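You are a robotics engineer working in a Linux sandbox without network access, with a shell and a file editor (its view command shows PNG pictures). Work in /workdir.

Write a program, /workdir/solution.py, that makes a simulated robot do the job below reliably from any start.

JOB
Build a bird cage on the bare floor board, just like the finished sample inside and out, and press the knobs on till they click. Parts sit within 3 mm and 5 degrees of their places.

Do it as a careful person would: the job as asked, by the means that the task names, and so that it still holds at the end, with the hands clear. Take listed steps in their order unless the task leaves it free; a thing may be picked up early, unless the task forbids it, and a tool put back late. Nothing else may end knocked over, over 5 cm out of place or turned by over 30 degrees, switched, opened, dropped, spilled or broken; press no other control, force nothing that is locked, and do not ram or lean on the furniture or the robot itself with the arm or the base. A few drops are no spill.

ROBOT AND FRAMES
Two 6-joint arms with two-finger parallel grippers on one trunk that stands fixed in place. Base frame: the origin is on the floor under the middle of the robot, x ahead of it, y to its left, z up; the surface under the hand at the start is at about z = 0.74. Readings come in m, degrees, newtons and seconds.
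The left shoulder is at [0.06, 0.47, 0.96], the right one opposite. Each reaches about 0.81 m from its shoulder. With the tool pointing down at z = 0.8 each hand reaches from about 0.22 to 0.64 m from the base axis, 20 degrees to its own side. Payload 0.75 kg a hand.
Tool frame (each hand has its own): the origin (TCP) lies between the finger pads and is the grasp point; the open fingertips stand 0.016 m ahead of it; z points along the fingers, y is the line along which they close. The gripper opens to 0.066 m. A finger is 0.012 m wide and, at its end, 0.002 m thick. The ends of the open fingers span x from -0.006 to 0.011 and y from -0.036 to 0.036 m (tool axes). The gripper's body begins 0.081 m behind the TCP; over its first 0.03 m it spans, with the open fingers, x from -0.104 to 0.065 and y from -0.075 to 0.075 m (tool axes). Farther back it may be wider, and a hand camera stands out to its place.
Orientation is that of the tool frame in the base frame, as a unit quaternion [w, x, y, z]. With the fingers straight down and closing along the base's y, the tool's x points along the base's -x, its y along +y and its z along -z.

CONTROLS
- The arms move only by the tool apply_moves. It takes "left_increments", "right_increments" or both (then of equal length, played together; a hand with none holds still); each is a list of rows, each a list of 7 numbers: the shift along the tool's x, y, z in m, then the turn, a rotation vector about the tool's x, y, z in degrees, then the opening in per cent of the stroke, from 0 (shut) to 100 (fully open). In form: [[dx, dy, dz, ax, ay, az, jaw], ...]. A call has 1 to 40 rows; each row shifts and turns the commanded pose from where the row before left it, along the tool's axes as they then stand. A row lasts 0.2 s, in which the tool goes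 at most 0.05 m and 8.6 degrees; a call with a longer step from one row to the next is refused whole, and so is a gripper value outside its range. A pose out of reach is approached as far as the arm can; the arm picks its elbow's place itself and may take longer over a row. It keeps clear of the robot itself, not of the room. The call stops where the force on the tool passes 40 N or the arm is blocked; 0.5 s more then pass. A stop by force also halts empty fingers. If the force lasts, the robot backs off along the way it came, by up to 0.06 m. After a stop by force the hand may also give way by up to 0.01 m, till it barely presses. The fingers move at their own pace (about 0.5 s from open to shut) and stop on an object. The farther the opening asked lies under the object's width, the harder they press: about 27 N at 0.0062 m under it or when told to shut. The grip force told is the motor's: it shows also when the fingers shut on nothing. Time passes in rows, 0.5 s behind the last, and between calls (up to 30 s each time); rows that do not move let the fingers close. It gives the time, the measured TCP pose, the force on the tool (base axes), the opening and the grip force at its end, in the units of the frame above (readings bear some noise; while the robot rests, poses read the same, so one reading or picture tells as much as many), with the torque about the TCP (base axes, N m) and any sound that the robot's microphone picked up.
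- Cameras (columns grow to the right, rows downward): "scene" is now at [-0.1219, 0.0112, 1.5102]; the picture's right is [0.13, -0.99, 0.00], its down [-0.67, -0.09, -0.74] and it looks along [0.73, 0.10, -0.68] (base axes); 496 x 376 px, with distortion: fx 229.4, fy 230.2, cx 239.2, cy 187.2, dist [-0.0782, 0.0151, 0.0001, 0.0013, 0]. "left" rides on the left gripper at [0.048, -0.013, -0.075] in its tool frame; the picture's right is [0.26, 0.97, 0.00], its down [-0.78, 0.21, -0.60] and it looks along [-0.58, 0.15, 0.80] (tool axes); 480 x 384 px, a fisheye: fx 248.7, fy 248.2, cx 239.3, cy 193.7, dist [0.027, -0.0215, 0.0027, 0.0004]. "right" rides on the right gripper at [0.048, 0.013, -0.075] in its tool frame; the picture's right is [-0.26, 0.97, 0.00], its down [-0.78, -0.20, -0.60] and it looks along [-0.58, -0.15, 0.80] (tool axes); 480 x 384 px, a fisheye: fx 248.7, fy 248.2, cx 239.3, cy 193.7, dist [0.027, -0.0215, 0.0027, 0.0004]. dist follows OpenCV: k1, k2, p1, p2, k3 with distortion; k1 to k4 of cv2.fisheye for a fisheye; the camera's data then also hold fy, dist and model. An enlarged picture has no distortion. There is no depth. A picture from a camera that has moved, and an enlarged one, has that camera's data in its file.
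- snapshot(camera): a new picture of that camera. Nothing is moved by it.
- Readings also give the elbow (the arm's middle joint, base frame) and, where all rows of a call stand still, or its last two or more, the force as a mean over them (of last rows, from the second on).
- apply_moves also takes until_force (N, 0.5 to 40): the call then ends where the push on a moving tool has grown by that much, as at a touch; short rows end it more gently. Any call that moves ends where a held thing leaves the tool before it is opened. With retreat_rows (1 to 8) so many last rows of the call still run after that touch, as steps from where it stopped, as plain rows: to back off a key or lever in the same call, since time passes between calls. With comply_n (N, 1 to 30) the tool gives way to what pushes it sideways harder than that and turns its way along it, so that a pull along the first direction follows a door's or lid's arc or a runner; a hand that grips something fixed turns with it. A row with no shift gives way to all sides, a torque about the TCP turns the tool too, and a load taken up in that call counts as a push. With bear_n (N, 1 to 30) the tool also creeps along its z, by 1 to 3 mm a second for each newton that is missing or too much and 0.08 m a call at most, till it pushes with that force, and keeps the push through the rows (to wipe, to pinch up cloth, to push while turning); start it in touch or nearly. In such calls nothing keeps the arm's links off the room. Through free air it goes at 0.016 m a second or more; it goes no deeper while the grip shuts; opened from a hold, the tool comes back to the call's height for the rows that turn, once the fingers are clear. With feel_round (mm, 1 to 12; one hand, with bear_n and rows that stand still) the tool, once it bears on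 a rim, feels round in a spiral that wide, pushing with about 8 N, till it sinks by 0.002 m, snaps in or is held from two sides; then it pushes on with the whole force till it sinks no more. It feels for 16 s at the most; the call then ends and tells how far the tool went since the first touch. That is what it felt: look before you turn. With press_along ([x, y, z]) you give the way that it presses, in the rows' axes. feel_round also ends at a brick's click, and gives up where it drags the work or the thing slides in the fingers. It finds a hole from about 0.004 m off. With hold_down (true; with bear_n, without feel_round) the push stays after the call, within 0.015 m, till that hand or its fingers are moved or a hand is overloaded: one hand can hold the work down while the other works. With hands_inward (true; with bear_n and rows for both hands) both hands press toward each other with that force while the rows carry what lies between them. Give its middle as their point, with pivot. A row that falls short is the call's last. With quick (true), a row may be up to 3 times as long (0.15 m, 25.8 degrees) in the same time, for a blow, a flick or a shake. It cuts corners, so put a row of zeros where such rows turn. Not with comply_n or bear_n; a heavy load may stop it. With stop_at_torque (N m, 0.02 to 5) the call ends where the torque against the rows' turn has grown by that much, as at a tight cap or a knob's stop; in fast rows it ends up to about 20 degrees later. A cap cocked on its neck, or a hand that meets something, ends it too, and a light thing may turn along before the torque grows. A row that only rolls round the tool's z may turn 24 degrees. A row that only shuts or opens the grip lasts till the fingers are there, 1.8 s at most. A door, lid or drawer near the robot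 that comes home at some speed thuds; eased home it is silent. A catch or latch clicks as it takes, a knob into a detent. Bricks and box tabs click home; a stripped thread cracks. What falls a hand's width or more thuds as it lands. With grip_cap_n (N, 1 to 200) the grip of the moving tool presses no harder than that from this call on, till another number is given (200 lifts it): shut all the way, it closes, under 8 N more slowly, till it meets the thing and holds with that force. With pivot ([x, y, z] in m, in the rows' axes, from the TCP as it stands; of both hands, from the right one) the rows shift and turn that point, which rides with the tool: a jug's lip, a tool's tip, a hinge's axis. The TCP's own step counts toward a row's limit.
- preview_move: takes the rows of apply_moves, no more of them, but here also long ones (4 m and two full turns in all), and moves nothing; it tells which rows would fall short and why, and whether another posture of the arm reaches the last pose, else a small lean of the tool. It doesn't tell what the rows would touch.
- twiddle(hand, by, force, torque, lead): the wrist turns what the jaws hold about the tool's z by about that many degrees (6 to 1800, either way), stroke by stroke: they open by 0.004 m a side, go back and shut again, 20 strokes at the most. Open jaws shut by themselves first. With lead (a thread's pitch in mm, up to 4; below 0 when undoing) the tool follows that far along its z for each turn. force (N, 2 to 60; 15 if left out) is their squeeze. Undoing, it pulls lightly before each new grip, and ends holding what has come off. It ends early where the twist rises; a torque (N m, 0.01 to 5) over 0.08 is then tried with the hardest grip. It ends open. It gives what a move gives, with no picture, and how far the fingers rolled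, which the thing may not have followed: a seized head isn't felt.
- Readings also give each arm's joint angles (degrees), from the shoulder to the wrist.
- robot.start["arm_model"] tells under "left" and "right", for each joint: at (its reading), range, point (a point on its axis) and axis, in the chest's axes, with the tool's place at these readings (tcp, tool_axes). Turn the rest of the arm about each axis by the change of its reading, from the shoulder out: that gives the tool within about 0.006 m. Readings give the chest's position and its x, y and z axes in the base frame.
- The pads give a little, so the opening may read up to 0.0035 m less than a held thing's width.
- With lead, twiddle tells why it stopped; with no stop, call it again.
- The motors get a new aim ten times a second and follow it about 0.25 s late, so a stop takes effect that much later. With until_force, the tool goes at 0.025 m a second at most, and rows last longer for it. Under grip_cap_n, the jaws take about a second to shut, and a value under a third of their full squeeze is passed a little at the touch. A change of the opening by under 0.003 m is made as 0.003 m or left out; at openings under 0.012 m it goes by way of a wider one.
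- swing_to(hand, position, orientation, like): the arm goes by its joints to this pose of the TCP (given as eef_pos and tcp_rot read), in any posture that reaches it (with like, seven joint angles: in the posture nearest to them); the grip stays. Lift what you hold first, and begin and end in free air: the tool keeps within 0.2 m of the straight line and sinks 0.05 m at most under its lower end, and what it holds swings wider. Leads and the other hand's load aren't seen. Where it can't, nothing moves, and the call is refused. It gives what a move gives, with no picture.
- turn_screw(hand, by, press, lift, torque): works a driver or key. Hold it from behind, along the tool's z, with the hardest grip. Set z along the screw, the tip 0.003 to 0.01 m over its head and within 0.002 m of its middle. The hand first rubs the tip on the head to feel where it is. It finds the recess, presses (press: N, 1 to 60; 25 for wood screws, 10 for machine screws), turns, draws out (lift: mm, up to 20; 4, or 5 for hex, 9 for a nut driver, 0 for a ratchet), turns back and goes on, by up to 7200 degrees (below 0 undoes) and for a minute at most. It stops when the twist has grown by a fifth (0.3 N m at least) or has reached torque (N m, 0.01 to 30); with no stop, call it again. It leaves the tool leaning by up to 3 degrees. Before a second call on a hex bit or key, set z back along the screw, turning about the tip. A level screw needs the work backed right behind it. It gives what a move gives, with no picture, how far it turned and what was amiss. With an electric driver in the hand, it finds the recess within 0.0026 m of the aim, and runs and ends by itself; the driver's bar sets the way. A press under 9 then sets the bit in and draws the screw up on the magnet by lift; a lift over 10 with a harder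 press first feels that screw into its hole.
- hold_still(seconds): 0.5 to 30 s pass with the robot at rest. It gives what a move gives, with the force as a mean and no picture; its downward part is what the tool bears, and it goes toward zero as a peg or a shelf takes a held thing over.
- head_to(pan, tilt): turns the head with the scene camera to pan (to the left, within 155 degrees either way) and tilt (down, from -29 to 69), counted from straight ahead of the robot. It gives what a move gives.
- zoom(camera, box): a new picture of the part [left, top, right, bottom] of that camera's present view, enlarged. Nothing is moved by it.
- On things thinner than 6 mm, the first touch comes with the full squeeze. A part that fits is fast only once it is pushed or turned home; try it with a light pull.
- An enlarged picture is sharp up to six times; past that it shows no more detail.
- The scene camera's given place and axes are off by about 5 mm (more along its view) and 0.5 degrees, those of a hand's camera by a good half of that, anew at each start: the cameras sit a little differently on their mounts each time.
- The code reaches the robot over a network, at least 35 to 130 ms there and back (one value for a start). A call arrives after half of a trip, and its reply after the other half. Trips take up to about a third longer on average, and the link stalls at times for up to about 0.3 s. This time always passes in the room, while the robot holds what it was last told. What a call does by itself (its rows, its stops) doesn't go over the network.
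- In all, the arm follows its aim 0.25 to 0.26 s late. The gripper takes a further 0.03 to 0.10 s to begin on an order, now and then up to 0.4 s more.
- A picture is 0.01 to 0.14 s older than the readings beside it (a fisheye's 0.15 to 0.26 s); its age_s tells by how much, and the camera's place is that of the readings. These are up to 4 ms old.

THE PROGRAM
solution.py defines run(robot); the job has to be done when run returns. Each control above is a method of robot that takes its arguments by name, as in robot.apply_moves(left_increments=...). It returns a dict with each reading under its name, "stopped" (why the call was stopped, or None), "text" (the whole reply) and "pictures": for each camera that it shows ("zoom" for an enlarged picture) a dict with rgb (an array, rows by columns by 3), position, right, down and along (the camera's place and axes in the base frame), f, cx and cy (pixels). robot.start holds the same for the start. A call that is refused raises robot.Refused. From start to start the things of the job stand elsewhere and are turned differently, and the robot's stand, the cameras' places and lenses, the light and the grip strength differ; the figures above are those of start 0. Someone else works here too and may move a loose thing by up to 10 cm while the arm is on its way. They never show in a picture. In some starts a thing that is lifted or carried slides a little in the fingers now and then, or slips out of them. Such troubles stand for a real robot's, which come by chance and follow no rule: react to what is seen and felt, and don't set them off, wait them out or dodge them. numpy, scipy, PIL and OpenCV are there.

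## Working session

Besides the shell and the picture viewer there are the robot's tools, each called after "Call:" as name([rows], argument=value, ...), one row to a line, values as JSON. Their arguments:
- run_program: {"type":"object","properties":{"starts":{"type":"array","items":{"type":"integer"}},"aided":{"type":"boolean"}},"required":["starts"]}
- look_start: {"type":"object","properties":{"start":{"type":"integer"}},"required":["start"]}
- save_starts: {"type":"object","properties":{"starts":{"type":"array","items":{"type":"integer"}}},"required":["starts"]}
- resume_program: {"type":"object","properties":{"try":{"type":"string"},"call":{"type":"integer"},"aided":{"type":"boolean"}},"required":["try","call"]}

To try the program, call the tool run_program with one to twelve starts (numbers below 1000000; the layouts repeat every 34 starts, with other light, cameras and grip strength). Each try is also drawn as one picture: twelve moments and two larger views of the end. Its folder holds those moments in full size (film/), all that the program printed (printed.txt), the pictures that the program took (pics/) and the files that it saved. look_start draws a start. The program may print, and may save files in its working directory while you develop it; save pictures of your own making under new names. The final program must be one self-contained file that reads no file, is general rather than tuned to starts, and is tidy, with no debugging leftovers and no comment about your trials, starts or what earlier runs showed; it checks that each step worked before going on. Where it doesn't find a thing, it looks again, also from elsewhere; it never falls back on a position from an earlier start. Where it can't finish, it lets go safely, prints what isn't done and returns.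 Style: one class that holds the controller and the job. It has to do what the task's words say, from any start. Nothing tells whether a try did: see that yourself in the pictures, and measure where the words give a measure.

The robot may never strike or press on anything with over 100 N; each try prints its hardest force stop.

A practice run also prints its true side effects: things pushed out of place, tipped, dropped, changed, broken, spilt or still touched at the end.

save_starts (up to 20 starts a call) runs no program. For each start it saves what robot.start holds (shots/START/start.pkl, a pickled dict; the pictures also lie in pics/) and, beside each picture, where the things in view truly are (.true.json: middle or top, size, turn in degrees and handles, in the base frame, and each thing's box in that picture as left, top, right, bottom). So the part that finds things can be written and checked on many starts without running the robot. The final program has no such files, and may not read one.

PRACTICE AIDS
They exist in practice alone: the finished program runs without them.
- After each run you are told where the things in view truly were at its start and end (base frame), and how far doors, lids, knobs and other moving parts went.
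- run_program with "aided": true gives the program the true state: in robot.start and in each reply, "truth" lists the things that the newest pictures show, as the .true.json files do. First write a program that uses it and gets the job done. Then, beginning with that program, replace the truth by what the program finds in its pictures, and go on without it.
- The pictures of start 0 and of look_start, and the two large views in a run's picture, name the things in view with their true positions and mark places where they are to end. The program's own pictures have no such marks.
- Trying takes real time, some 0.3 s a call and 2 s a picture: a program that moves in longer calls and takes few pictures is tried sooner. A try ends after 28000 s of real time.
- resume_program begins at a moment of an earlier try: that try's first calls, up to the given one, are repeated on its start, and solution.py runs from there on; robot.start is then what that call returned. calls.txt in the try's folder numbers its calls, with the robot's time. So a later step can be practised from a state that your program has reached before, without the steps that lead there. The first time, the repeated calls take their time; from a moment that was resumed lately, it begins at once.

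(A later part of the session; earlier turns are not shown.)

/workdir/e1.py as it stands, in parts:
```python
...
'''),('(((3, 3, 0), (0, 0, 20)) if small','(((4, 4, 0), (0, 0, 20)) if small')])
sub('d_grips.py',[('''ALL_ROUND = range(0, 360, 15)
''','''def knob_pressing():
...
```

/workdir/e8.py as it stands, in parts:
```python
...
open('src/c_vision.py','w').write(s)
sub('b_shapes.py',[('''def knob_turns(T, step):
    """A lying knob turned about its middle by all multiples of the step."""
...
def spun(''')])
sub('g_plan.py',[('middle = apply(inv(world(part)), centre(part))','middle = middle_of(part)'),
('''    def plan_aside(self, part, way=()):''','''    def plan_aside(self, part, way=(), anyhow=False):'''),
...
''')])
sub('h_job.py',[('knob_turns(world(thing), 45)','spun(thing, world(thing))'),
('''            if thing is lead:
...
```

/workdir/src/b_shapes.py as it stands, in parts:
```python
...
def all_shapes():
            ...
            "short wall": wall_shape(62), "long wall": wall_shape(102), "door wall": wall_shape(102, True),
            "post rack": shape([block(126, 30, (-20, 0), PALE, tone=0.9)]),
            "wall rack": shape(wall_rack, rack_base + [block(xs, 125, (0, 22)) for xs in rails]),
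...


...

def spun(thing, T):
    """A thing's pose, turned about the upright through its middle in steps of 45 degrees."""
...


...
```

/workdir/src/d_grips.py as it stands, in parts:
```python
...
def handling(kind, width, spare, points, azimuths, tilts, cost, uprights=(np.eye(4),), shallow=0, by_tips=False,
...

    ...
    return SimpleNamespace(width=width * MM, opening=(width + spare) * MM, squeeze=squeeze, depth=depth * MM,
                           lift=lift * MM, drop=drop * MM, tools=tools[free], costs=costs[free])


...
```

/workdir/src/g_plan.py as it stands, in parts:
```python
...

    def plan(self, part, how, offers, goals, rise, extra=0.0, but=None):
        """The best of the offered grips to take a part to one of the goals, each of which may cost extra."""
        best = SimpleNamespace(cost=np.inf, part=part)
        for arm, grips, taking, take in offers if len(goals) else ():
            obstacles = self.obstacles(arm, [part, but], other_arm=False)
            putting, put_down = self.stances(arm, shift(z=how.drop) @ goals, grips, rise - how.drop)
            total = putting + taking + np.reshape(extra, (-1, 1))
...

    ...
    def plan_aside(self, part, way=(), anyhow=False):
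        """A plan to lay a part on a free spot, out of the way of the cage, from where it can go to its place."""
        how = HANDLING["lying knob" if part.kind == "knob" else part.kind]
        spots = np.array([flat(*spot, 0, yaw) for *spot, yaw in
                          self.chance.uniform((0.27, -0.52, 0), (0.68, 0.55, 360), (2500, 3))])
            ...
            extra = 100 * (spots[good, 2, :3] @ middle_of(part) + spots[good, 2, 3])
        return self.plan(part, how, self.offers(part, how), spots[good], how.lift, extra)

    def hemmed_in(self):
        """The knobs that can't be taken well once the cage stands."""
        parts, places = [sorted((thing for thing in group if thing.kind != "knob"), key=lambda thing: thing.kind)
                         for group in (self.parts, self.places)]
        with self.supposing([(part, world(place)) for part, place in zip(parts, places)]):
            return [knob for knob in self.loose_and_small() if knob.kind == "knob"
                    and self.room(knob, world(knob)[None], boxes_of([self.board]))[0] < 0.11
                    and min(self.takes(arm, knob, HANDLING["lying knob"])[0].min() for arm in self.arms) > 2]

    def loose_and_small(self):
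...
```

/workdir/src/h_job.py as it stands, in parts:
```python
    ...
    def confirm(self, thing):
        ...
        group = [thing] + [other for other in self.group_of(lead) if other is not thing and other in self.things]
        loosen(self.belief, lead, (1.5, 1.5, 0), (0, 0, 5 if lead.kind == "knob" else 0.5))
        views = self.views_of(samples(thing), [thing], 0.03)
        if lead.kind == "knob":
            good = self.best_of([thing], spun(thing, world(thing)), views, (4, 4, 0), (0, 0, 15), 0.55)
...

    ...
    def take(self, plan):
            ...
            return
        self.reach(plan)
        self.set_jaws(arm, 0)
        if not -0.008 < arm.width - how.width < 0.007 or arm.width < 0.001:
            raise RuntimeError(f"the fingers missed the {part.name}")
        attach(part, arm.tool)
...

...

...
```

View /workdir/m.png

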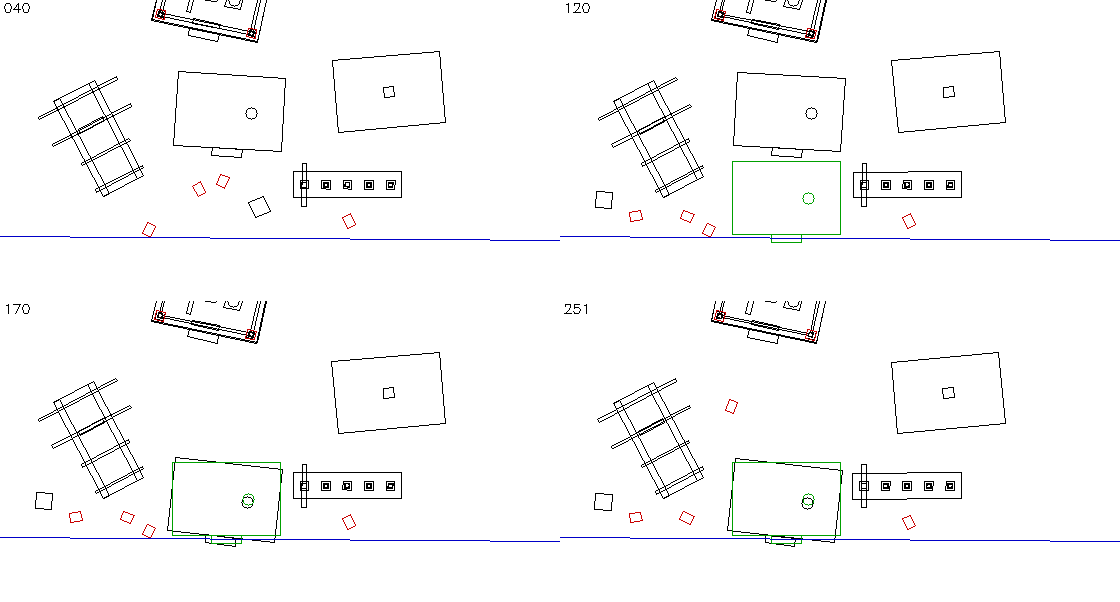

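```bash
cd /workdir && cp -r src src_ctx7 && cat > e9.py <<'E'
from ed import sub
sub('b_shapes.py',[('''            "post rack": shape(''','''            "cage": shape([block(125, 85, (0, 185))]),
            "post rack": shape(''')])
sub('d_grips.py',[('''lift=lift * MM, drop=drop * MM, tools''','''lift=lift * MM, drop=drop * MM, by_tips=by_tips, tools''')])
sub('g_plan.py',[
('''    def plan(self, part, how, offers, goals, rise, extra=0.0, but=None):
        """The best of the offered grips to take a part to one of the goals, each of which may cost extra."""''',
'''    def plan(self, part, how, offers, goals, rise, extra=0.0, but=None, besides=()):
        """The best of the offered grips to take a part to one of the goals, each of which may cost extra."""'''),
('''            obstacles = self.obstacles(arm, [part, but], other_arm=False)
            putting''','''            obstacles = boxes_of([thing for thing in [*self.things, *besides] if thing not in (part, but)])
            putting'''),
('''        how = HANDLING["lying knob" if part.kind == "knob" else part.kind]
        spots''','''        how = HANDLING["lying knob" if part.kind == "knob" and lies(part) else part.kind]
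        spots'''),
('''        return self.plan(part, how, self.offers(part, how), spots[good], how.lift, extra)
''','''        cage = [frame("cage", self.site, kind="cage")] * (part.kind == "knob" and not anyhow)  # it stands by then
        return self.plan(part, how, self.offers(part, how), spots[good], how.lift, extra, besides=cage)
'''),
('''    def hemmed_in(self):
        """The knobs that can't be taken well once the cage stands."""
        parts, places = [sorted((thing for thing in group if thing.kind != "knob"), key=lambda thing: thing.kind)
                         for group in (self.parts, self.places)]
        with self.supposing([(part, world(place)) for part, place in zip(parts, places)]):
            return [knob for knob in self.loose_and_small() if knob.kind == "knob"
                    and self.room(knob, world(knob)[None], boxes_of([self.board]))[0] < 0.11
                    and min(self.takes(arm, knob, HANDLING["lying knob"])[0].min() for arm in self.arms) > 2]
''','''    def hardship(self, knob, T):
        """How hard a knob is to take from a pose once the cage stands."""
        parts, places = [sorted((thing for thing in group if thing.kind != "knob"), key=lambda thing: thing.kind)
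                         for group in (self.parts, self.places)]
        with self.supposing([(knob, T)] + [(part, world(place)) for part, place in zip(parts, places)]):
            return min(self.takes(arm, knob, how)[0].min() for arm in self.arms for how in handlings("knob"))

    def plan_clearing(self):
        """A plan to lay aside a knob that the cage would hem in; None if there is nothing to gain."""
        for knob in self.loose_and_small():
            if knob.kind == "knob" and self.room(knob, world(knob)[None], boxes_of([self.board]))[0] < 0.11:
                now = self.hardship(knob, world(knob))
                plan = self.plan_aside(knob) if now > 2 else cheapest([])
                if np.isfinite(plan.cost) and self.hardship(knob, plan.goal) + 0.7 < now:
                    return plan
        return None
''')])
sub('b_shapes.py',[('''def spun(thing, T):''','''def lies(thing):
    """Whether a thing lies on its side."""
    return abs(world(thing)[2, 2]) < 0.7


def spun(thing, T):''')])
sub('h_job.py',[
('''        loosen(self.belief, lead, (1.5, 1.5, 0), (0, 0, 5 if lead.kind == "knob" else 0.5))
        views = self.views_of(samples(thing), [thing], 0.03)
        if lead.kind == "knob":''','''        rolls = lead.kind == "knob" and lies(lead)
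        loosen(self.belief, lead, (1.5, 1.5, 0), (0, 0, 5 if rolls else 0.5))
        views = self.views_of(samples(thing), [thing], 0.03)
        if rolls:'''),
('''        self.reach(plan)
        self.set_jaws(arm, 0)
        if not -0.008''','''        self.reach(plan)
        if how.by_tips:
            self.slide(arm, shift(z=-0.006) @ world(arm.tool), pace=0.1, touching=True)  # down onto what it lies on
        self.set_jaws(arm, 0)
        if not -0.008'''),
('''    def hand_over(self, plan):
''','''    def hand_over(self, plan):
        self.setbacks += 1  # a detour, which must not go on for ever
'''),
('''            plan = cheapest(self.plan_aside(knob) for knob in self.hemmed_in())
            if np.isfinite(plan.cost):''','''            plan = self.plan_clearing()
            if plan:'''),
])
E
python3 e9.py && grep -n "hemmed" src/* t_sim.py; cat > t_x.py <<'E'
from dev import *
d=load('runs/025_start59/ck170.pkl')
for k in d.loose_and_small():
    if k.kind=='knob':
        p=d.plan_aside(k); print(k.name, centre(k), d.hardship(k,world(k)), p.cost, p.goal[:3,3], d.hardship(k,p.goal))
print(d.plan_clearing())
E
python3 t_x.py
```

```text
knob 1 [0.4  0.47 0.75] 1.1936230624912112 2.9569249854697097 [0.4  0.49 0.75] 1.2433810452985814
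knob 2 [ 0.39 -0.16  0.75] 1.4727730149015492 2.7208117515024104 [ 0.4  -0.37  0.75] 1.1240754219166145
knob 3 [0.4  0.35 0.75] 1.2017953372343966 3.8196576493748524 [0.39 0.35 0.75] 1.1383536179552962
knob 4 [0.37 0.3  0.75] 2.666399795441569 5.536008779341455 [0.5  0.56 0.75] 0.9283631924177974
namespace(cost=np.float64(5.450899127351212), arm=namespace(name='left', side=-1, signs=array([-1,  1,  1, -1,  1, -1]), seats=[namespace(name='left joint 0', local=array([[ 0.69,  0.72,  0.  ,  0.  ],
       [-0.72,  0.69,  0.  ,  0.  ],
       [ 0.  ,  0.  ,  1.  ,  0.  ],
       [ 0.  ,  0.  ,  0.  ,  1.  ]]), parent=namespace(name='left shoulder', local=array([[ 1.  , -0.  , -0.  ,  0.06],
       [ 0.  ,  1.  , -0.  ,  0.47],
       [ 0.  ,  0.  ,  1.  ,  0.96],
       [ 0.  ,  0.  ,  0.  ,  1.  ]]), parent=None, kind=None, shape=None, slot=slice(0, 6, None)), kind=None, shape=None, slot=None), namespace(name='left joint 1', local=array([[ 0.7 ,  0.  ,  0.72,  0.  ],
       [ 0.  ,  1.  ,  0.  ,  0.  ],
       [-0.72,  0.  ,  0.7 ,  0.  ],
       [ 0.  ,  0.  ,  0.  ,  1.  ]]), parent=namespace(name='left link 0', local=array([[ 1., -0.,  0.,  0.],
       [ 0.,  1.,  0.,  0.],
       [-0., -0.,  1., -0.],
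       [ 0.,  0.,  0.,  1.]]), parent=namespace(name='left joint 0', local=array([[ 0.69,  0.72,  0.  ,  0.  ],
       [-0.72,  0.69,  0.  ,  0.  ],
       [ 0.  ,  0.  ,  1.  ,  0.  ],
       [ 0.  ,  0.  ,  0.  ,  1.  ]]), parent=namespace(name='left shoulder', local=array([[ 1.  , -0.  , -0.  ,  0.06],
       [ 0.  ,  1.  , -0.  ,  0.47],
       [ 0.  ,  0.  ,  1.  ,  0.96],
       [ 0.  ,  0.  ,  0.  ,  1.  ]]), parent=None, kind=None, shape=None, slot=slice(0, 6, None)), kind=None, shape=None, slot=None), kind=None, shape=None, slot=slice(6, 12, None)), kind=None, shape=None, slot=None), namespace(name='left joint 2', local=array([[ 0.41,  0.  ,  0.91,  0.06],
       [ 0.  ,  1.  ,  0.  ,  0.  ],
       [-0.91,  0.  ,  0.41,  0.3 ],
       [ 0.  ,  0.  ,  0.  ,  1.  ]]), parent=namespace(name='left link 1', local=array([[ 1., -0.,  0.,  0.],
       [ 0.,  1., -0., -0.],
       [-0.,  0.,  1., -0.],
       [ 0.,  0.,  0.,  1.]]), parent=namespace(name='left joint 1', local=array([[ 0.7 ,  0.  ,  0.72,  0.  ],
       [ 0.  ,  1.  ,  0.  ,  0.  ],
       [-0.72,  0.  ,  0.7 ,  0.  ],
       [ 0.  ,  0.  ,  0.  ,  1.  ]]), parent=namespace(name='left link 0', local=array([[ 1., -0.,  0.,  0.],
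       [ 0.,  1.,  0.,  0.],
       [-0., -0.,  1., -0.],
       [ 0.,  0.,  0.,  1.]]), parent=namespace(name='left joint 0', local=array([[ 0.69,  0.72,  0.  ,  0.  ],
       [-0.72,  0.69,  0.  ,  0.  ],
       [ 0.  ,  0.  ,  1.  ,  0.  ],
       [ 0.  ,  0.  ,  0.  ,  1.  ]]), parent=namespace(name='left shoulder', local=array([[ 1.  , -0.  , -0.  ,  0.06],
       [ 0.  ,  1.  , -0.  ,  0.47],
       [ 0.  ,  0.  ,  1.  ,  0.96],
       [ 0.  ,  0.  ,  0.  ,  1.  ]]), parent=None, kind=None, shape=None, slot=slice(0, 6, None)), kind=None, shape=None, slot=None), kind=None, shape=None, slot=slice(6, 12, None)), kind=None, shape=None, slot=None), kind='upper arm', shape=namespace(pieces=[namespace(points=array([[-0.03, -0.05, -0.03],
       [-0.03, -0.05,  0.33],
       [-0.03,  0.05, -0.03],
       [-0.03,  0.05,  0.33],
       [ 0.03, -0.05, -0.03],
       [ 0.03, -0.05,  0.33],
       [ 0.03,  0.05, -0.03],
       [ 0.03,  0.05,  0.33]]), planes=array([[-1.  , -0.  , -0.  , -0.03],
       [ 0.  , -1.  ,  0.  , -0.05],
       [-0.  , -0.  , -1.  , -0.03],
       [-0.  , -0.  ,  1.  , -0.33],
       [ 0.  ,  1.  , -0.  , -0.05],
       [ 1.  , -0.  , -0.  , -0.03]]), edges=array([[[-0.03,  0.05, -0.03],
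        [-0.03, -0.05, -0.03],
        [-0.  , -0.  , -1.  ],
        [-1.  , -0.  , -0.  ]],

       [[ 0.03,  0.05, -0.03],
        [-0.03,  0.05, -0.03],
        [-0.  , -0.  , -1.  ],
        [ 0.  ,  1.  , -0.  ]],

       [[ 0.03, -0.05, -0.03],
        [-0.03, -0.05, -0.03],
        [-0.  , -0.  , -1.  ],
        [ 0.  , -1.  ,  0.  ]],

       [[ 0.03,  0.05, -0.03],
        [ 0.03, -0.05, -0.03],
        [-0.  , -0.  , -1.  ],
        [ 1.  , -0.  , -0.  ]],

       [[ 0.03, -0.05,  0.33],
        [ 0.03, -0.05, -0.03],
        [ 0.  , -1.  ,  0.  ],
        [ 1.  , -0.  , -0.  ]],

       [[-0.03, -0.05,  0.33],
        [-0.03, -0.05, -0.03],
        [ 0.  , -1.  ,  0.  ],
        [-1.  , -0.  , -0.  ]],

       [[ 0.03, -0.05,  0.33],
        [-0.03, -0.05,  0.33],
        [ 0.  , -1.  ,  0.  ],
        [-0.  , -0.  ,  1.  ]],

       [[ 0.03,  0.05, -0.03],
        [ 0.03,  0.05,  0.33],
        [ 1.  , -0.  , -0.  ],
        [ 0.  ,  1.  , -0.  ]],

       [[ 0.03, -0.05,  0.33],
        [ 0.03,  0.05,  0.33],
        [ 1.  , -0.  , -0.  ],
        [-0.  , -0.  ,  1.  ]],

       [[-0.03,  0.05,  0.33],
        [-0.03,  0.05, -0.03],
        [-1.  , -0.  , -0.  ],
        [ 0.  ,  1.  , -0.  ]],

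       [[-0.03,  0.05,  0.33],
        [-0.03, -0.05,  0.33],
        [-1.  , -0.  , -0.  ],
        [-0.  , -0.  ,  1.  ]],

       [[-0.03,  0.05,  0.33],
        [ 0.03,  0.05,  0.33],
        [ 0.  ,  1.  , -0.  ],
        [-0.  , -0.  ,  1.  ]]]), area=0.12728000000000003, stuff=7, tone=1.0, cut=False, middle=array([0.  , 0.  , 0.15]), half=array([0.03, 0.05, 0.18])), namespace(points=array([[ 0.03, -0.04,  0.28],
       [ 0.03, -0.04,  0.33],
       [ 0.03,  0.04,  0.28],
       [ 0.03,  0.04,  0.33],
       [ 0.09, -0.04,  0.28],
       [ 0.09, -0.04,  0.33],
       [ 0.09,  0.04,  0.28],
       [ 0.09,  0.04,  0.33]]), planes=array([[-1.  , -0.  , -0.  ,  0.03],
       [ 0.  , -1.  ,  0.  , -0.04],
       [-0.  , -0.  , -1.  ,  0.28],
       [-0.  , -0.  ,  1.  , -0.33],
       [ 0.  ,  1.  , -0.  , -0.04],
       [ 1.  , -0.  , -0.  , -0.09]]), edges=array([[[ 0.03,  0.04,  0.28],
        [ 0.03, -0.04,  0.28],
        [-0.  , -0.  , -1.  ],
        [-1.  , -0.  , -0.  ]],

       [[ 0.09,  0.04,  0.28],
        [ 0.03,  0.04,  0.28],
        [-0.  , -0.  , -1.  ],
        [ 0.  ,  1.  , -0.  ]],

       [[ 0.09, -0.04,  0.28],
        [ 0.03, -0.04,  0.28],
        [-0.  , -0.  , -1.  ],
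        [ 0.  , -1.  ,  0.  ]],

       [[ 0.09,  0.04,  0.28],
        [ 0.09, -0.04,  0.28],
        [-0.  , -0.  , -1.  ],
        [ 1.  , -0.  , -0.  ]],

       [[ 0.09, -0.04,  0.33],
        [ 0.09, -0.04,  0.28],
        [ 0.  , -1.  ,  0.  ],
        [ 1.  , -0.  , -0.  ]],

       [[ 0.03, -0.04,  0.33],
        [ 0.03, -0.04,  0.28],
        [ 0.  , -1.  ,  0.  ],
        [-1.  , -0.  , -0.  ]],

       [[ 0.09, -0.04,  0.33],
        [ 0.03, -0.04,  0.33],
        [ 0.  , -1.  ,  0.  ],
        [-0.  , -0.  ,  1.  ]],

       [[ 0.09,  0.04,  0.28],
        [ 0.09,  0.04,  0.33],
        [ 1.  , -0.  , -0.  ],
        [ 0.  ,  1.  , -0.  ]],

       [[ 0.09, -0.04,  0.33],
        [ 0.09,  0.04,  0.33],
        [ 1.  , -0.  , -0.  ],
        [-0.  , -0.  ,  1.  ]],

       [[ 0.03,  0.04,  0.33],
        [ 0.03,  0.04,  0.28],
        [-1.  , -0.  , -0.  ],
        [ 0.  ,  1.  , -0.  ]],

       [[ 0.03,  0.04,  0.33],
        [ 0.03, -0.04,  0.33],
        [-1.  , -0.  , -0.  ],
        [-0.  , -0.  ,  1.  ]],

       [[ 0.03,  0.04,  0.33],
        [ 0.09,  0.04,  0.33],
        [ 0.  ,  1.  , -0.  ],
        [-0.  , -0.  ,  1.  ]]]), area=0.025799999999999997, stuff=7, tone=1.0, cut=False, middle=array([0.06, 0.  , 0.3 ]), half=array([0.03, 0.04, 0.02]))], middles=array([[[1.  , 0.  , 0.  , 0.  ],
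        [0.  , 1.  , 0.  , 0.  ],
        [0.  , 0.  , 1.  , 0.15],
        [0.  , 0.  , 0.  , 1.  ]],

       [[1.  , 0.  , 0.  , 0.06],
        [0.  , 1.  , 0.  , 0.  ],
        [0.  , 0.  , 1.  , 0.3 ],
        [0.  , 0.  , 0.  , 1.  ]]]), halves=array([[0.03, 0.05, 0.18],
       [0.03, 0.04, 0.02]])), slot=slice(12, 18, None)), kind=None, shape=None, slot=None), namespace(name='left joint 3', local=array([[ 1.  ,  0.01,  0.  ,  0.  ],
       [-0.01,  1.  ,  0.  ,  0.  ],
       [ 0.  ,  0.  ,  1.  ,  0.2 ],
       [ 0.  ,  0.  ,  0.  ,  1.  ]]), parent=namespace(name='left link 2', local=array([[ 1., -0.,  0., -0.],
       [ 0.,  1., -0., -0.],
       [-0.,  0.,  1., -0.],
       [ 0.,  0.,  0.,  1.]]), parent=namespace(name='left joint 2', local=array([[ 0.41,  0.  ,  0.91,  0.06],
       [ 0.  ,  1.  ,  0.  ,  0.  ],
       [-0.91,  0.  ,  0.41,  0.3 ],
       [ 0.  ,  0.  ,  0.  ,  1.  ]]), parent=namespace(name='left link 1', local=array([[ 1., -0.,  0.,  0.],
       [ 0.,  1., -0., -0.],
       [-0.,  0.,  1., -0.],
       [ 0.,  0.,  0.,  1.]]), parent=namespace(name='left joint 1', local=array([[ 0.7 ,  0.  ,  0.72,  0.  ],
       [ 0.  ,  1.  ,  0.  ,  0.  ],
       [-0.72,  0.  ,  0.7 ,  0.  ],
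       [ 0.  ,  0.  ,  0.  ,  1.  ]]), parent=namespace(name='left link 0', local=array([[ 1., -0.,  0.,  0.],
       [ 0.,  1.,  0.,  0.],
       [-0., -0.,  1., -0.],
       [ 0.,  0.,  0.,  1.]]), parent=namespace(name='left joint 0', local=array([[ 0.69,  0.72,  0.  ,  0.  ],
       [-0.72,  0.69,  0.  ,  0.  ],
       [ 0.  ,  0.  ,  1.  ,  0.  ],
       [ 0.  ,  0.  ,  0.  ,  1.  ]]), parent=namespace(name='left shoulder', local=array([[ 1.  , -0.  , -0.  ,  0.06],
       [ 0.  ,  1.  , -0.  ,  0.47],
       [ 0.  ,  0.  ,  1.  ,  0.96],
       [ 0.  ,  0.  ,  0.  ,  1.  ]]), parent=None, kind=None, shape=None, slot=slice(0, 6, None)), kind=None, shape=None, slot=None), kind=None, shape=None, slot=slice(6, 12, None)), kind=None, shape=None, slot=None), kind='upper arm', shape=namespace(pieces=[namespace(points=array([[-0.03, -0.05, -0.03],
       [-0.03, -0.05,  0.33],
       [-0.03,  0.05, -0.03],
       [-0.03,  0.05,  0.33],
       [ 0.03, -0.05, -0.03],
       [ 0.03, -0.05,  0.33],
       [ 0.03,  0.05, -0.03],
       [ 0.03,  0.05,  0.33]]), planes=array([[-1.  , -0.  , -0.  , -0.03],
       [ 0.  , -1.  ,  0.  , -0.05],
       [-0.  , -0.  , -1.  , -0.03],
       [-0.  , -0.  ,  1.  , -0.33],
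       [ 0.  ,  1.  , -0.  , -0.05],
       [ 1.  , -0.  , -0.  , -0.03]]), edges=array([[[-0.03,  0.05, -0.03],
        [-0.03, -0.05, -0.03],
        [-0.  , -0.  , -1.  ],
        [-1.  , -0.  , -0.  ]],

       [[ 0.03,  0.05, -0.03],
        [-0.03,  0.05, -0.03],
        [-0.  , -0.  , -1.  ],
        [ 0.  ,  1.  , -0.  ]],

       [[ 0.03, -0.05, -0.03],
        [-0.03, -0.05, -0.03],
        [-0.  , -0.  , -1.  ],
        [ 0.  , -1.  ,  0.  ]],

       [[ 0.03,  0.05, -0.03],
        [ 0.03, -0.05, -0.03],
        [-0.  , -0.  , -1.  ],
        [ 1.  , -0.  , -0.  ]],

       [[ 0.03, -0.05,  0.33],
        [ 0.03, -0.05, -0.03],
        [ 0.  , -1.  ,  0.  ],
        [ 1.  , -0.  , -0.  ]],

       [[-0.03, -0.05,  0.33],
        [-0.03, -0.05, -0.03],
        [ 0.  , -1.  ,  0.  ],
        [-1.  , -0.  , -0.  ]],

       [[ 0.03, -0.05,  0.33],
        [-0.03, -0.05,  0.33],
        [ 0.  , -1.  ,  0.  ],
        [-0.  , -0.  ,  1.  ]],

       [[ 0.03,  0.05, -0.03],
        [ 0.03,  0.05,  0.33],
        [ 1.  , -0.  , -0.  ],
        [ 0.  ,  1.  , -0.  ]],

       [[ 0.03, -0.05,  0.33],
        [ 0.03,  0.05,  0.33],
        [ 1.  , -0.  , -0.  ],
        [-0.  , -0.  ,  1.  ]],

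       [[-0.03,  0.05,  0.33],
        [-0.03,  0.05, -0.03],
        [-1.  , -0.  , -0.  ],
        [ 0.  ,  1.  , -0.  ]],

       [[-0.03,  0.05,  0.33],
        [-0.03, -0.05,  0.33],
        [-1.  , -0.  , -0.  ],
        [-0.  , -0.  ,  1.  ]],

       [[-0.03,  0.05,  0.33],
        [ 0.03,  0.05,  0.33],
        [ 0.  ,  1.  , -0.  ],
        [-0.  , -0.  ,  1.  ]]]), area=0.12728000000000003, stuff=7, tone=1.0, cut=False, middle=array([0.  , 0.  , 0.15]), half=array([0.03, 0.05, 0.18])), namespace(points=array([[ 0.03, -0.04,  0.28],
       [ 0.03, -0.04,  0.33],
       [ 0.03,  0.04,  0.28],
       [ 0.03,  0.04,  0.33],
       [ 0.09, -0.04,  0.28],
       [ 0.09, -0.04,  0.33],
       [ 0.09,  0.04,  0.28],
       [ 0.09,  0.04,  0.33]]), planes=array([[-1.  , -0.  , -0.  ,  0.03],
       [ 0.  , -1.  ,  0.  , -0.04],
       [-0.  , -0.  , -1.  ,  0.28],
       [-0.  , -0.  ,  1.  , -0.33],
       [ 0.  ,  1.  , -0.  , -0.04],
       [ 1.  , -0.  , -0.  , -0.09]]), edges=array([[[ 0.03,  0.04,  0.28],
        [ 0.03, -0.04,  0.28],
        [-0.  , -0.  , -1.  ],
        [-1.  , -0.  , -0.  ]],

       [[ 0.09,  0.04,  0.28],
        [ 0.03,  0.04,  0.28],
        [-0.  , -0.  , -1.  ],
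        [ 0.  ,  1.  , -0.  ]],

       [[ 0.09, -0.04,  0.28],
        [ 0.03, -0.04,  0.28],
        [-0.  , -0.  , -1.  ],
        [ 0.  , -1.  ,  0.  ]],

       [[ 0.09,  0.04,  0.28],
        [ 0.09, -0.04,  0.28],
        [-0.  , -0.  , -1.  ],
        [ 1.  , -0.  , -0.  ]],

       [[ 0.09, -0.04,  0.33],
        [ 0.09, -0.04,  0.28],
        [ 0.  , -1.  ,  0.  ],
        [ 1.  , -0.  , -0.  ]],

       [[ 0.03, -0.04,  0.33],
        [ 0.03, -0.04,  0.28],
        [ 0.  , -1.  ,  0.  ],
        [-1.  , -0.  , -0.  ]],

       [[ 0.09, -0.04,  0.33],
        [ 0.03, -0.04,  0.33],
        [ 0.  , -1.  ,  0.  ],
        [-0.  , -0.  ,  1.  ]],

       [[ 0.09,  0.04,  0.28],
        [ 0.09,  0.04,  0.33],
        [ 1.  , -0.  , -0.  ],
        [ 0.  ,  1.  , -0.  ]],

       [[ 0.09, -0.04,  0.33],
        [ 0.09,  0.04,  0.33],
        [ 1.  , -0.  , -0.  ],
        [-0.  , -0.  ,  1.  ]],

       [[ 0.03,  0.04,  0.33],
        [ 0.03,  0.04,  0.28],
        [-1.  , -0.  , -0.  ],
        [ 0.  ,  1.  , -0.  ]],

       [[ 0.03,  0.04,  0.33],
        [ 0.03, -0.04,  0.33],
        [-1.  , -0.  , -0.  ],
        [-0.  , -0.  ,  1.  ]],

       [[ 0.03,  0.04,  0.33],
        [ 0.09,  0.04,  0.33],
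        [ 0.  ,  1.  , -0.  ],
        [-0.  , -0.  ,  1.  ]]]), area=0.025799999999999997, stuff=7, tone=1.0, cut=False, middle=array([0.06, 0.  , 0.3 ]), half=array([0.03, 0.04, 0.02]))], middles=array([[[1.  , 0.  , 0.  , 0.  ],
        [0.  , 1.  , 0.  , 0.  ],
        [0.  , 0.  , 1.  , 0.15],
        [0.  , 0.  , 0.  , 1.  ]],

       [[1.  , 0.  , 0.  , 0.06],
        [0.  , 1.  , 0.  , 0.  ],
        [0.  , 0.  , 1.  , 0.3 ],
        [0.  , 0.  , 0.  , 1.  ]]]), halves=array([[0.03, 0.05, 0.18],
       [0.03, 0.04, 0.02]])), slot=slice(12, 18, None)), kind=None, shape=None, slot=None), kind='forearm', shape=namespace(pieces=[namespace(points=array([[-0.03, -0.05, -0.03],
       [-0.03, -0.05,  0.2 ],
       [-0.03,  0.05, -0.03],
       [-0.03,  0.05,  0.2 ],
       [ 0.03, -0.05, -0.03],
       [ 0.03, -0.05,  0.2 ],
       [ 0.03,  0.05, -0.03],
       [ 0.03,  0.05,  0.2 ]]), planes=array([[-1.  , -0.  , -0.  , -0.03],
       [ 0.  , -1.  ,  0.  , -0.05],
       [-0.  , -0.  , -1.  , -0.03],
       [-0.  , -0.  ,  1.  , -0.2 ],
       [ 0.  ,  1.  , -0.  , -0.05],
       [ 1.  , -0.  , -0.  , -0.03]]), edges=array([[[-0.03,  0.05, -0.03],
        [-0.03, -0.05, -0.03],
        [-0.  , -0.  , -1.  ],
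        [-1.  , -0.  , -0.  ]],

       [[ 0.03,  0.05, -0.03],
        [-0.03,  0.05, -0.03],
        [-0.  , -0.  , -1.  ],
< truncated lines 383-10507 >
...  0.  ,  0.  ],
       [-0.  , -0.  ,  0.  ],
       [-0.  , -0.  ,  0.  ],
       [-0.  , -0.  ,  0.  ],
       [-0.  , -0.  ,  0.  ],
       [-0.  , -0.  ,  0.  ],
       [-0.  , -0.  ,  0.  ],
       [ 0.  , -0.  ,  0.  ],
       [ 0.  , -0.  ,  0.  ],
       [ 0.  , -0.  ,  0.  ],
       [ 0.  , -0.  ,  0.  ],
       [ 0.  , -0.  ,  0.  ],
       [ 0.  , -0.  ,  0.  ],
       [ 0.  ,  0.  ,  0.02],
       [ 0.  ,  0.  ,  0.02],
       [ 0.  ,  0.  ,  0.02],
       [ 0.  ,  0.  ,  0.02],
       [ 0.  ,  0.  ,  0.02],
       [ 0.  ,  0.  ,  0.02],
       [-0.  ,  0.  ,  0.02],
       [-0.  ,  0.  ,  0.02],
       [-0.  ,  0.  ,  0.02],
       [-0.  ,  0.  ,  0.02],
       [-0.  ,  0.  ,  0.02],
       [-0.  ,  0.  ,  0.02],
       [-0.  , -0.  ,  0.02],
       [-0.  , -0.  ,  0.02],
       [-0.  , -0.  ,  0.02],
       [-0.  , -0.  ,  0.02],
       [-0.  , -0.  ,  0.02],
       [-0.  , -0.  ,  0.02],
       [ 0.  , -0.  ,  0.02],
       [ 0.  , -0.  ,  0.02],
       [ 0.  , -0.  ,  0.02],
       [ 0.  , -0.  ,  0.02],
       [ 0.  , -0.  ,  0.02],
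       [ 0.  , -0.  ,  0.02]]), planes=array([[-1.  ,  0.  , -0.  , -0.  ],
       [-0.97, -0.26, -0.  , -0.  ],
       [-0.97,  0.26,  0.  , -0.  ],
       [-0.87, -0.5 , -0.  , -0.  ],
       [-0.87,  0.5 , -0.  , -0.  ],
       [-0.71, -0.71,  0.  , -0.  ],
       [-0.71,  0.71,  0.  , -0.  ],
       [-0.5 , -0.87, -0.  , -0.  ],
       [-0.5 ,  0.87, -0.  , -0.  ],
       [-0.26, -0.97, -0.  , -0.  ],
       [-0.26,  0.97,  0.  , -0.  ],
       [-0.  , -1.  ,  0.  , -0.  ],
       [ 0.  ,  0.  , -1.  ,  0.  ],
       [ 0.  , -0.  ,  1.  , -0.02],
       [-0.  ,  1.  , -0.  , -0.  ],
       [ 0.26, -0.97, -0.  , -0.  ],
       [ 0.26,  0.97, -0.  , -0.  ],
       [ 0.5 , -0.87, -0.  , -0.  ],
       [ 0.5 ,  0.87, -0.  , -0.  ],
       [ 0.71, -0.71, -0.  , -0.  ],
       [ 0.71,  0.71, -0.  , -0.  ],
       [ 0.87, -0.5 ,  0.  , -0.  ],
       [ 0.87,  0.5 , -0.  , -0.  ],
       [ 0.97, -0.26,  0.  , -0.  ],
       [ 0.97,  0.26, -0.  , -0.  ],
       [ 1.  ,  0.  ,  0.  , -0.  ]]), edges=array([[[ 0.  , -0.  ,  0.  ],
        [ 0.  , -0.  ,  0.  ],
        [ 0.5 , -0.87, -0.  ],
        [ 0.  ,  0.  , -1.  ]],

       [[ 0.  , -0.  ,  0.02],
        [ 0.  , -0.  ,  0.  ],
        [ 0.5 , -0.87, -0.  ],
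        [ 0.71, -0.71, -0.  ]],

       [[ 0.  , -0.  ,  0.  ],
        [ 0.  , -0.  ,  0.02],
        [ 0.5 , -0.87, -0.  ],
        [ 0.26, -0.97, -0.  ]],

       [[ 0.  , -0.  ,  0.02],
        [ 0.  , -0.  ,  0.02],
        [ 0.5 , -0.87, -0.  ],
        [ 0.  , -0.  ,  1.  ]],

       [[ 0.  , -0.  ,  0.  ],
        [ 0.  , -0.  ,  0.  ],
        [ 0.71, -0.71, -0.  ],
        [ 0.  ,  0.  , -1.  ]],

       [[ 0.  , -0.  ,  0.02],
        [ 0.  , -0.  ,  0.  ],
        [ 0.71, -0.71, -0.  ],
        [ 0.87, -0.5 ,  0.  ]],

       [[ 0.  , -0.  ,  0.02],
        [ 0.  , -0.  ,  0.02],
        [ 0.71, -0.71, -0.  ],
        [ 0.  , -0.  ,  1.  ]],

       [[ 0.  , -0.  ,  0.  ],
        [ 0.  ,  0.  ,  0.  ],
        [ 1.  ,  0.  ,  0.  ],
        [ 0.  ,  0.  , -1.  ]],

       [[ 0.  , -0.  ,  0.02],
        [ 0.  , -0.  ,  0.  ],
        [ 1.  ,  0.  ,  0.  ],
        [ 0.97, -0.26,  0.  ]],

       [[ 0.  ,  0.  ,  0.02],
        [ 0.  ,  0.  ,  0.  ],
        [ 1.  ,  0.  ,  0.  ],
        [ 0.97,  0.26, -0.  ]],

       [[ 0.  , -0.  ,  0.02],
        [ 0.  ,  0.  ,  0.02],
        [ 1.  ,  0.  ,  0.  ],
        [ 0.  , -0.  ,  1.  ]],

       [[-0.  , -0.  ,  0.  ],
        [-0.  ,  0.  ,  0.  ],
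        [-1.  ,  0.  , -0.  ],
        [ 0.  ,  0.  , -1.  ]],

       [[-0.  , -0.  ,  0.02],
        [-0.  , -0.  ,  0.  ],
        [-1.  ,  0.  , -0.  ],
        [-0.97, -0.26, -0.  ]],

       [[-0.  ,  0.  ,  0.02],
        [-0.  ,  0.  ,  0.  ],
        [-1.  ,  0.  , -0.  ],
        [-0.97,  0.26,  0.  ]],

       [[-0.  , -0.  ,  0.02],
        [-0.  ,  0.  ,  0.02],
        [-1.  ,  0.  , -0.  ],
        [ 0.  , -0.  ,  1.  ]],

       [[-0.  , -0.  ,  0.  ],
        [-0.  , -0.  ,  0.  ],
        [-0.71, -0.71,  0.  ],
        [ 0.  ,  0.  , -1.  ]],

       [[-0.  , -0.  ,  0.02],
        [-0.  , -0.  ,  0.  ],
        [-0.71, -0.71,  0.  ],
        [-0.5 , -0.87, -0.  ]],

       [[-0.  , -0.  ,  0.  ],
        [-0.  , -0.  ,  0.02],
        [-0.71, -0.71,  0.  ],
        [-0.87, -0.5 , -0.  ]],

       [[-0.  , -0.  ,  0.02],
        [-0.  , -0.  ,  0.02],
        [-0.71, -0.71,  0.  ],
        [ 0.  , -0.  ,  1.  ]],

       [[-0.  , -0.  ,  0.  ],
        [-0.  , -0.  ,  0.  ],
        [-0.5 , -0.87, -0.  ],
        [ 0.  ,  0.  , -1.  ]],

       [[-0.  , -0.  ,  0.02],
        [-0.  , -0.  ,  0.  ],
        [-0.5 , -0.87, -0.  ],
        [-0.26, -0.97, -0.  ]],

       [[-0.  , -0.  ,  0.02],
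        [-0.  , -0.  ,  0.02],
        [-0.5 , -0.87, -0.  ],
        [ 0.  , -0.  ,  1.  ]],

       [[-0.  ,  0.  ,  0.  ],
        [-0.  ,  0.  ,  0.  ],
        [-0.71,  0.71,  0.  ],
        [ 0.  ,  0.  , -1.  ]],

       [[-0.  ,  0.  ,  0.02],
        [-0.  ,  0.  ,  0.  ],
        [-0.71,  0.71,  0.  ],
        [-0.87,  0.5 , -0.  ]],

       [[-0.  ,  0.  ,  0.  ],
        [-0.  ,  0.  ,  0.02],
        [-0.71,  0.71,  0.  ],
        [-0.5 ,  0.87, -0.  ]],

       [[-0.  ,  0.  ,  0.02],
        [-0.  ,  0.  ,  0.02],
        [-0.71,  0.71,  0.  ],
        [ 0.  , -0.  ,  1.  ]],

       [[ 0.  ,  0.  ,  0.  ],
        [ 0.  ,  0.  ,  0.  ],
        [ 0.97,  0.26, -0.  ],
        [ 0.  ,  0.  , -1.  ]],

       [[ 0.  ,  0.  ,  0.02],
        [ 0.  ,  0.  ,  0.  ],
        [ 0.97,  0.26, -0.  ],
        [ 0.87,  0.5 , -0.  ]],

       [[ 0.  ,  0.  ,  0.02],
        [ 0.  ,  0.  ,  0.02],
        [ 0.97,  0.26, -0.  ],
        [ 0.  , -0.  ,  1.  ]],

       [[ 0.  ,  0.  ,  0.  ],
        [ 0.  ,  0.  ,  0.  ],
        [ 0.87,  0.5 , -0.  ],
        [ 0.  ,  0.  , -1.  ]],

       [[ 0.  ,  0.  ,  0.  ],
        [ 0.  ,  0.  ,  0.02],
        [ 0.87,  0.5 , -0.  ],
        [ 0.71,  0.71, -0.  ]],

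       [[ 0.  ,  0.  ,  0.02],
        [ 0.  ,  0.  ,  0.02],
        [ 0.87,  0.5 , -0.  ],
        [ 0.  , -0.  ,  1.  ]],

       [[ 0.  ,  0.  ,  0.  ],
        [ 0.  ,  0.  ,  0.  ],
        [ 0.5 ,  0.87, -0.  ],
        [ 0.  ,  0.  , -1.  ]],

       [[ 0.  ,  0.  ,  0.02],
        [ 0.  ,  0.  ,  0.  ],
        [ 0.5 ,  0.87, -0.  ],
        [ 0.71,  0.71, -0.  ]],

       [[ 0.  ,  0.  ,  0.  ],
        [ 0.  ,  0.  ,  0.02],
        [ 0.5 ,  0.87, -0.  ],
        [ 0.26,  0.97, -0.  ]],

       [[ 0.  ,  0.  ,  0.02],
        [ 0.  ,  0.  ,  0.02],
        [ 0.5 ,  0.87, -0.  ],
        [ 0.  , -0.  ,  1.  ]],

       [[ 0.  ,  0.  ,  0.  ],
        [ 0.  ,  0.  ,  0.  ],
        [ 0.71,  0.71, -0.  ],
        [ 0.  ,  0.  , -1.  ]],

       [[ 0.  ,  0.  ,  0.02],
        [ 0.  ,  0.  ,  0.02],
        [ 0.71,  0.71, -0.  ],
        [ 0.  , -0.  ,  1.  ]],

       [[ 0.  , -0.  ,  0.  ],
        [ 0.  , -0.  ,  0.  ],
        [ 0.87, -0.5 ,  0.  ],
        [ 0.  ,  0.  , -1.  ]],

       [[ 0.  , -0.  ,  0.02],
        [ 0.  , -0.  ,  0.  ],
        [ 0.87, -0.5 ,  0.  ],
        [ 0.97, -0.26,  0.  ]],

       [[ 0.  , -0.  ,  0.02],
        [ 0.  , -0.  ,  0.02],
        [ 0.87, -0.5 ,  0.  ],
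        [ 0.  , -0.  ,  1.  ]],

       [[ 0.  , -0.  ,  0.  ],
        [ 0.  , -0.  ,  0.  ],
        [ 0.97, -0.26,  0.  ],
        [ 0.  ,  0.  , -1.  ]],

       [[ 0.  , -0.  ,  0.02],
        [ 0.  , -0.  ,  0.02],
        [ 0.97, -0.26,  0.  ],
        [ 0.  , -0.  ,  1.  ]],

       [[-0.  , -0.  ,  0.  ],
        [-0.  , -0.  ,  0.  ],
        [-0.87, -0.5 , -0.  ],
        [ 0.  ,  0.  , -1.  ]],

       [[-0.  , -0.  ,  0.02],
        [-0.  , -0.  ,  0.  ],
        [-0.87, -0.5 , -0.  ],
        [-0.97, -0.26, -0.  ]],

       [[-0.  , -0.  ,  0.02],
        [-0.  , -0.  ,  0.02],
        [-0.87, -0.5 , -0.  ],
        [ 0.  , -0.  ,  1.  ]],

       [[-0.  , -0.  ,  0.  ],
        [-0.  , -0.  ,  0.  ],
        [-0.97, -0.26, -0.  ],
        [ 0.  ,  0.  , -1.  ]],

       [[-0.  , -0.  ,  0.02],
        [-0.  , -0.  ,  0.02],
        [-0.97, -0.26, -0.  ],
        [ 0.  , -0.  ,  1.  ]],

       [[-0.  , -0.  ,  0.  ],
        [-0.  , -0.  ,  0.  ],
        [-0.26, -0.97, -0.  ],
        [ 0.  ,  0.  , -1.  ]],

       [[-0.  , -0.  ,  0.02],
        [-0.  , -0.  ,  0.02],
        [-0.26, -0.97, -0.  ],
        [ 0.  , -0.  ,  1.  ]],

       [[-0.  , -0.  ,  0.  ],
        [-0.  , -0.  ,  0.02],
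        [-0.26, -0.97, -0.  ],
        [-0.  , -1.  ,  0.  ]],

       [[ 0.  , -0.  ,  0.  ],
        [ 0.  , -0.  ,  0.  ],
        [ 0.26, -0.97, -0.  ],
        [ 0.  ,  0.  , -1.  ]],

       [[ 0.  , -0.  ,  0.02],
        [ 0.  , -0.  ,  0.  ],
        [ 0.26, -0.97, -0.  ],
        [-0.  , -1.  ,  0.  ]],

       [[ 0.  , -0.  ,  0.02],
        [ 0.  , -0.  ,  0.02],
        [ 0.26, -0.97, -0.  ],
        [ 0.  , -0.  ,  1.  ]],

       [[-0.  , -0.  ,  0.  ],
        [ 0.  , -0.  ,  0.  ],
        [-0.  , -1.  ,  0.  ],
        [ 0.  ,  0.  , -1.  ]],

       [[ 0.  , -0.  ,  0.02],
        [-0.  , -0.  ,  0.02],
        [-0.  , -1.  ,  0.  ],
        [ 0.  , -0.  ,  1.  ]],

       [[ 0.  ,  0.  ,  0.  ],
        [ 0.  ,  0.  ,  0.  ],
        [ 0.26,  0.97, -0.  ],
        [ 0.  ,  0.  , -1.  ]],

       [[ 0.  ,  0.  ,  0.02],
        [ 0.  ,  0.  ,  0.  ],
        [ 0.26,  0.97, -0.  ],
        [-0.  ,  1.  , -0.  ]],

       [[ 0.  ,  0.  ,  0.02],
        [ 0.  ,  0.  ,  0.02],
        [ 0.26,  0.97, -0.  ],
        [ 0.  , -0.  ,  1.  ]],

       [[-0.  ,  0.  ,  0.  ],
        [ 0.  ,  0.  ,  0.  ],
        [-0.  ,  1.  , -0.  ],
        [ 0.  ,  0.  , -1.  ]],

       [[-0.  ,  0.  ,  0.  ],
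        [-0.  ,  0.  ,  0.02],
        [-0.  ,  1.  , -0.  ],
        [-0.26,  0.97,  0.  ]],

       [[ 0.  ,  0.  ,  0.02],
        [-0.  ,  0.  ,  0.02],
        [-0.  ,  1.  , -0.  ],
        [ 0.  , -0.  ,  1.  ]],

       [[-0.  ,  0.  ,  0.  ],
        [-0.  ,  0.  ,  0.  ],
        [-0.5 ,  0.87, -0.  ],
        [ 0.  ,  0.  , -1.  ]],

       [[-0.  ,  0.  ,  0.02],
        [-0.  ,  0.  ,  0.  ],
        [-0.5 ,  0.87, -0.  ],
        [-0.26,  0.97,  0.  ]],

       [[-0.  ,  0.  ,  0.02],
        [-0.  ,  0.  ,  0.02],
        [-0.5 ,  0.87, -0.  ],
        [ 0.  , -0.  ,  1.  ]],

       [[-0.  ,  0.  ,  0.  ],
        [-0.  ,  0.  ,  0.  ],
        [-0.26,  0.97,  0.  ],
        [ 0.  ,  0.  , -1.  ]],

       [[-0.  ,  0.  ,  0.02],
        [-0.  ,  0.  ,  0.02],
        [-0.26,  0.97,  0.  ],
        [ 0.  , -0.  ,  1.  ]],

       [[-0.  ,  0.  ,  0.  ],
        [-0.  ,  0.  ,  0.  ],
        [ 0.  ,  0.  , -1.  ],
        [-0.97,  0.26,  0.  ]],

       [[-0.  ,  0.  ,  0.  ],
        [-0.  ,  0.  ,  0.  ],
        [ 0.  ,  0.  , -1.  ],
        [-0.87,  0.5 , -0.  ]],

       [[-0.  ,  0.  ,  0.02],
        [-0.  ,  0.  ,  0.02],
        [ 0.  , -0.  ,  1.  ],
        [-0.87,  0.5 , -0.  ]],

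       [[-0.  ,  0.  ,  0.02],
        [-0.  ,  0.  ,  0.02],
        [ 0.  , -0.  ,  1.  ],
        [-0.97,  0.26,  0.  ]],

       [[-0.  ,  0.  ,  0.02],
        [-0.  ,  0.  ,  0.  ],
        [-0.97,  0.26,  0.  ],
        [-0.87,  0.5 , -0.  ]]]), area=0.00045916308498135486, stuff=4, tone=0.3, cut=True, middle=array([ 0.  , -0.  ,  0.01]), half=array([0.  , 0.  , 0.01]))], middles=array([[[1.  , 0.  , 0.  , 0.  ],
        [0.  , 1.  , 0.  , 0.  ],
        [0.  , 0.  , 1.  , 0.01],
        [0.  , 0.  , 0.  , 1.  ]]]), halves=array([[0.01, 0.01, 0.01]])), slot=slice(222, 228, None), rack=None, racked=array([[ 0.  ,  0.  ,  1.  , -0.01],
       [ 0.  ,  1.  ,  0.  ,  0.  ],
       [-1.  ,  0.  ,  0.  ,  0.75],
       [ 0.  ,  0.  ,  0.  ,  1.  ]])), how=namespace(width=0.0245, opening=0.048, squeeze=200, depth=0.0, lift=0.03, drop=0.0, by_tips=False, tools=array([[[ 0.  ,  0.  ,  1.  , -0.01],
        [ 0.  ,  1.  ,  0.  ,  0.  ],
        [-1.  ,  0.  ,  0.  ,  0.02],
        [ 0.  ,  0.  ,  0.  ,  1.  ]],

       [[ 0.24,  0.  ,  0.97, -0.01],
        [ 0.  ,  1.  ,  0.  ,  0.  ],
        [-0.97,  0.  ,  0.24,  0.01],
        [ 0.  ,  0.  ,  0.  ,  1.  ]],

       [[-0.24, -0.  ,  0.97, -0.01],
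        [ 0.  , -1.  ,  0.  , -0.  ],
        [ 0.97,  0.  ,  0.24,  0.01],
        [ 0.  ,  0.  ,  0.  ,  1.  ]],

       ...,

       [[-0.83, -0.  ,  0.56, -0.  ],
        [-0.14, -0.97, -0.21,  0.  ],
        [ 0.54, -0.26,  0.8 ,  0.  ],
        [ 0.  ,  0.  ,  0.  ,  1.  ]],

       [[ 0.94,  0.  ,  0.34, -0.01],
        [ 0.09,  0.97, -0.24,  0.  ],
        [-0.33,  0.26,  0.91,  0.  ],
        [ 0.  ,  0.  ,  0.  ,  1.  ]],

       [[-0.94, -0.  ,  0.34, -0.  ],
        [-0.09, -0.97, -0.24,  0.  ],
        [ 0.33, -0.26,  0.91,  0.  ],
        [ 0.  ,  0.  ,  0.  ,  1.  ]]], shape=(264, 4, 4)), costs=array([0.  , 0.03, 0.03, 0.12, 0.12, 0.28, 0.28, 0.49, 0.49, 0.77, 0.77, 0.25, 0.28, 0.28, 0.37, 0.37, 0.53, 0.53, 0.74, 0.74, 1.02, 1.02, 0.5 , 0.53, 0.53, 0.62, 0.62, 0.78, 0.78, 0.99, 0.99, 1.27,
       1.27, 0.75, 0.78, 0.78, 0.87, 0.87, 1.03, 1.03, 1.24, 1.24, 1.52, 1.52, 1.  , 1.03, 1.03, 1.12, 1.12, 1.28, 1.28, 1.49, 1.49, 1.77, 1.77, 1.25, 1.28, 1.28, 1.37, 1.37, 1.53, 1.53, 1.74, 1.74,
       2.02, 2.02, 1.5 , 1.53, 1.53, 1.62, 1.62, 1.78, 1.78, 1.99, 1.99, 2.27, 2.27, 1.25, 1.28, 1.28, 1.37, 1.37, 1.53, 1.53, 1.74, 1.74, 2.02, 2.02, 1.  , 1.03, 1.03, 1.12, 1.12, 1.28, 1.28, 1.49,
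       1.49, 1.77, 1.77, 0.75, 0.78, 0.78, 0.87, 0.87, 1.03, 1.03, 1.24, 1.24, 1.52, 1.52, 0.5 , 0.53, 0.53, 0.62, 0.62, 0.78, 0.78, 0.99, 0.99, 1.27, 1.27, 0.25, 0.28, 0.28, 0.37, 0.37, 0.53, 0.53,
       0.74, 0.74, 1.02, 1.02, 0.  , 0.03, 0.03, 0.12, 0.12, 0.28, 0.28, 0.49, 0.49, 0.77, 0.77, 0.25, 0.28, 0.28, 0.37, 0.37, 0.53, 0.53, 0.74, 0.74, 1.02, 1.02, 0.5 , 0.53, 0.53, 0.62, 0.62, 0.78,
       0.78, 0.99, 0.99, 1.27, 1.27, 0.75, 0.78, 0.78, 0.87, 0.87, 1.03, 1.03, 1.24, 1.24, 1.52, 1.52, 1.  , 1.03, 1.03, 1.12, 1.12, 1.28, 1.28, 1.49, 1.49, 1.77, 1.77, 1.25, 1.28, 1.28, 1.37, 1.37,
       1.53, 1.53, 1.74, 1.74, 2.02, 2.02, 1.5 , 1.53, 1.53, 1.62, 1.62, 1.78, 1.78, 1.99, 1.99, 2.27, 2.27, 1.25, 1.28, 1.28, 1.37, 1.37, 1.53, 1.53, 1.74, 1.74, 2.02, 2.02, 1.  , 1.03, 1.03, 1.12,
       1.12, 1.28, 1.28, 1.49, 1.49, 1.77, 1.77, 0.75, 0.78, 0.78, 0.87, 0.87, 1.03, 1.03, 1.24, 1.24, 1.52, 1.52, 0.5 , 0.53, 0.53, 0.62, 0.62, 0.78, 0.78, 0.99, 0.99, 1.27, 1.27, 0.25, 0.28, 0.28,
       0.37, 0.37, 0.53, 0.53, 0.74, 0.74, 1.02, 1.02])), grip=array([[-0.24, -0.  ,  0.97, -0.01],
       [ 0.25,  0.97,  0.06, -0.  ],
       [-0.94,  0.26, -0.23,  0.02],
       [ 0.  ,  0.  ,  0.  ,  1.  ]]), goal=array([[-0.  , -0.55, -0.84,  0.51],
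       [ 0.  , -0.84,  0.55,  0.52],
       [-1.  ,  0.  ,  0.  ,  0.75],
       [ 0.  ,  0.  ,  0.  ,  1.  ]]), start=array([[ 0.  ,  0.43,  0.9 ,  0.35],
       [-0.  ,  0.9 , -0.43,  0.31],
       [-1.  ,  0.  ,  0.  ,  0.75],
       [ 0.  ,  0.  ,  0.  ,  1.  ]]), place=None, take=array([-31.1 ,  26.76, 105.77,   1.74,  59.83,   9.4 ]), hover=array([  12.66,   29.  ,  105.23,  -19.92,   39.08, -103.44]))
```

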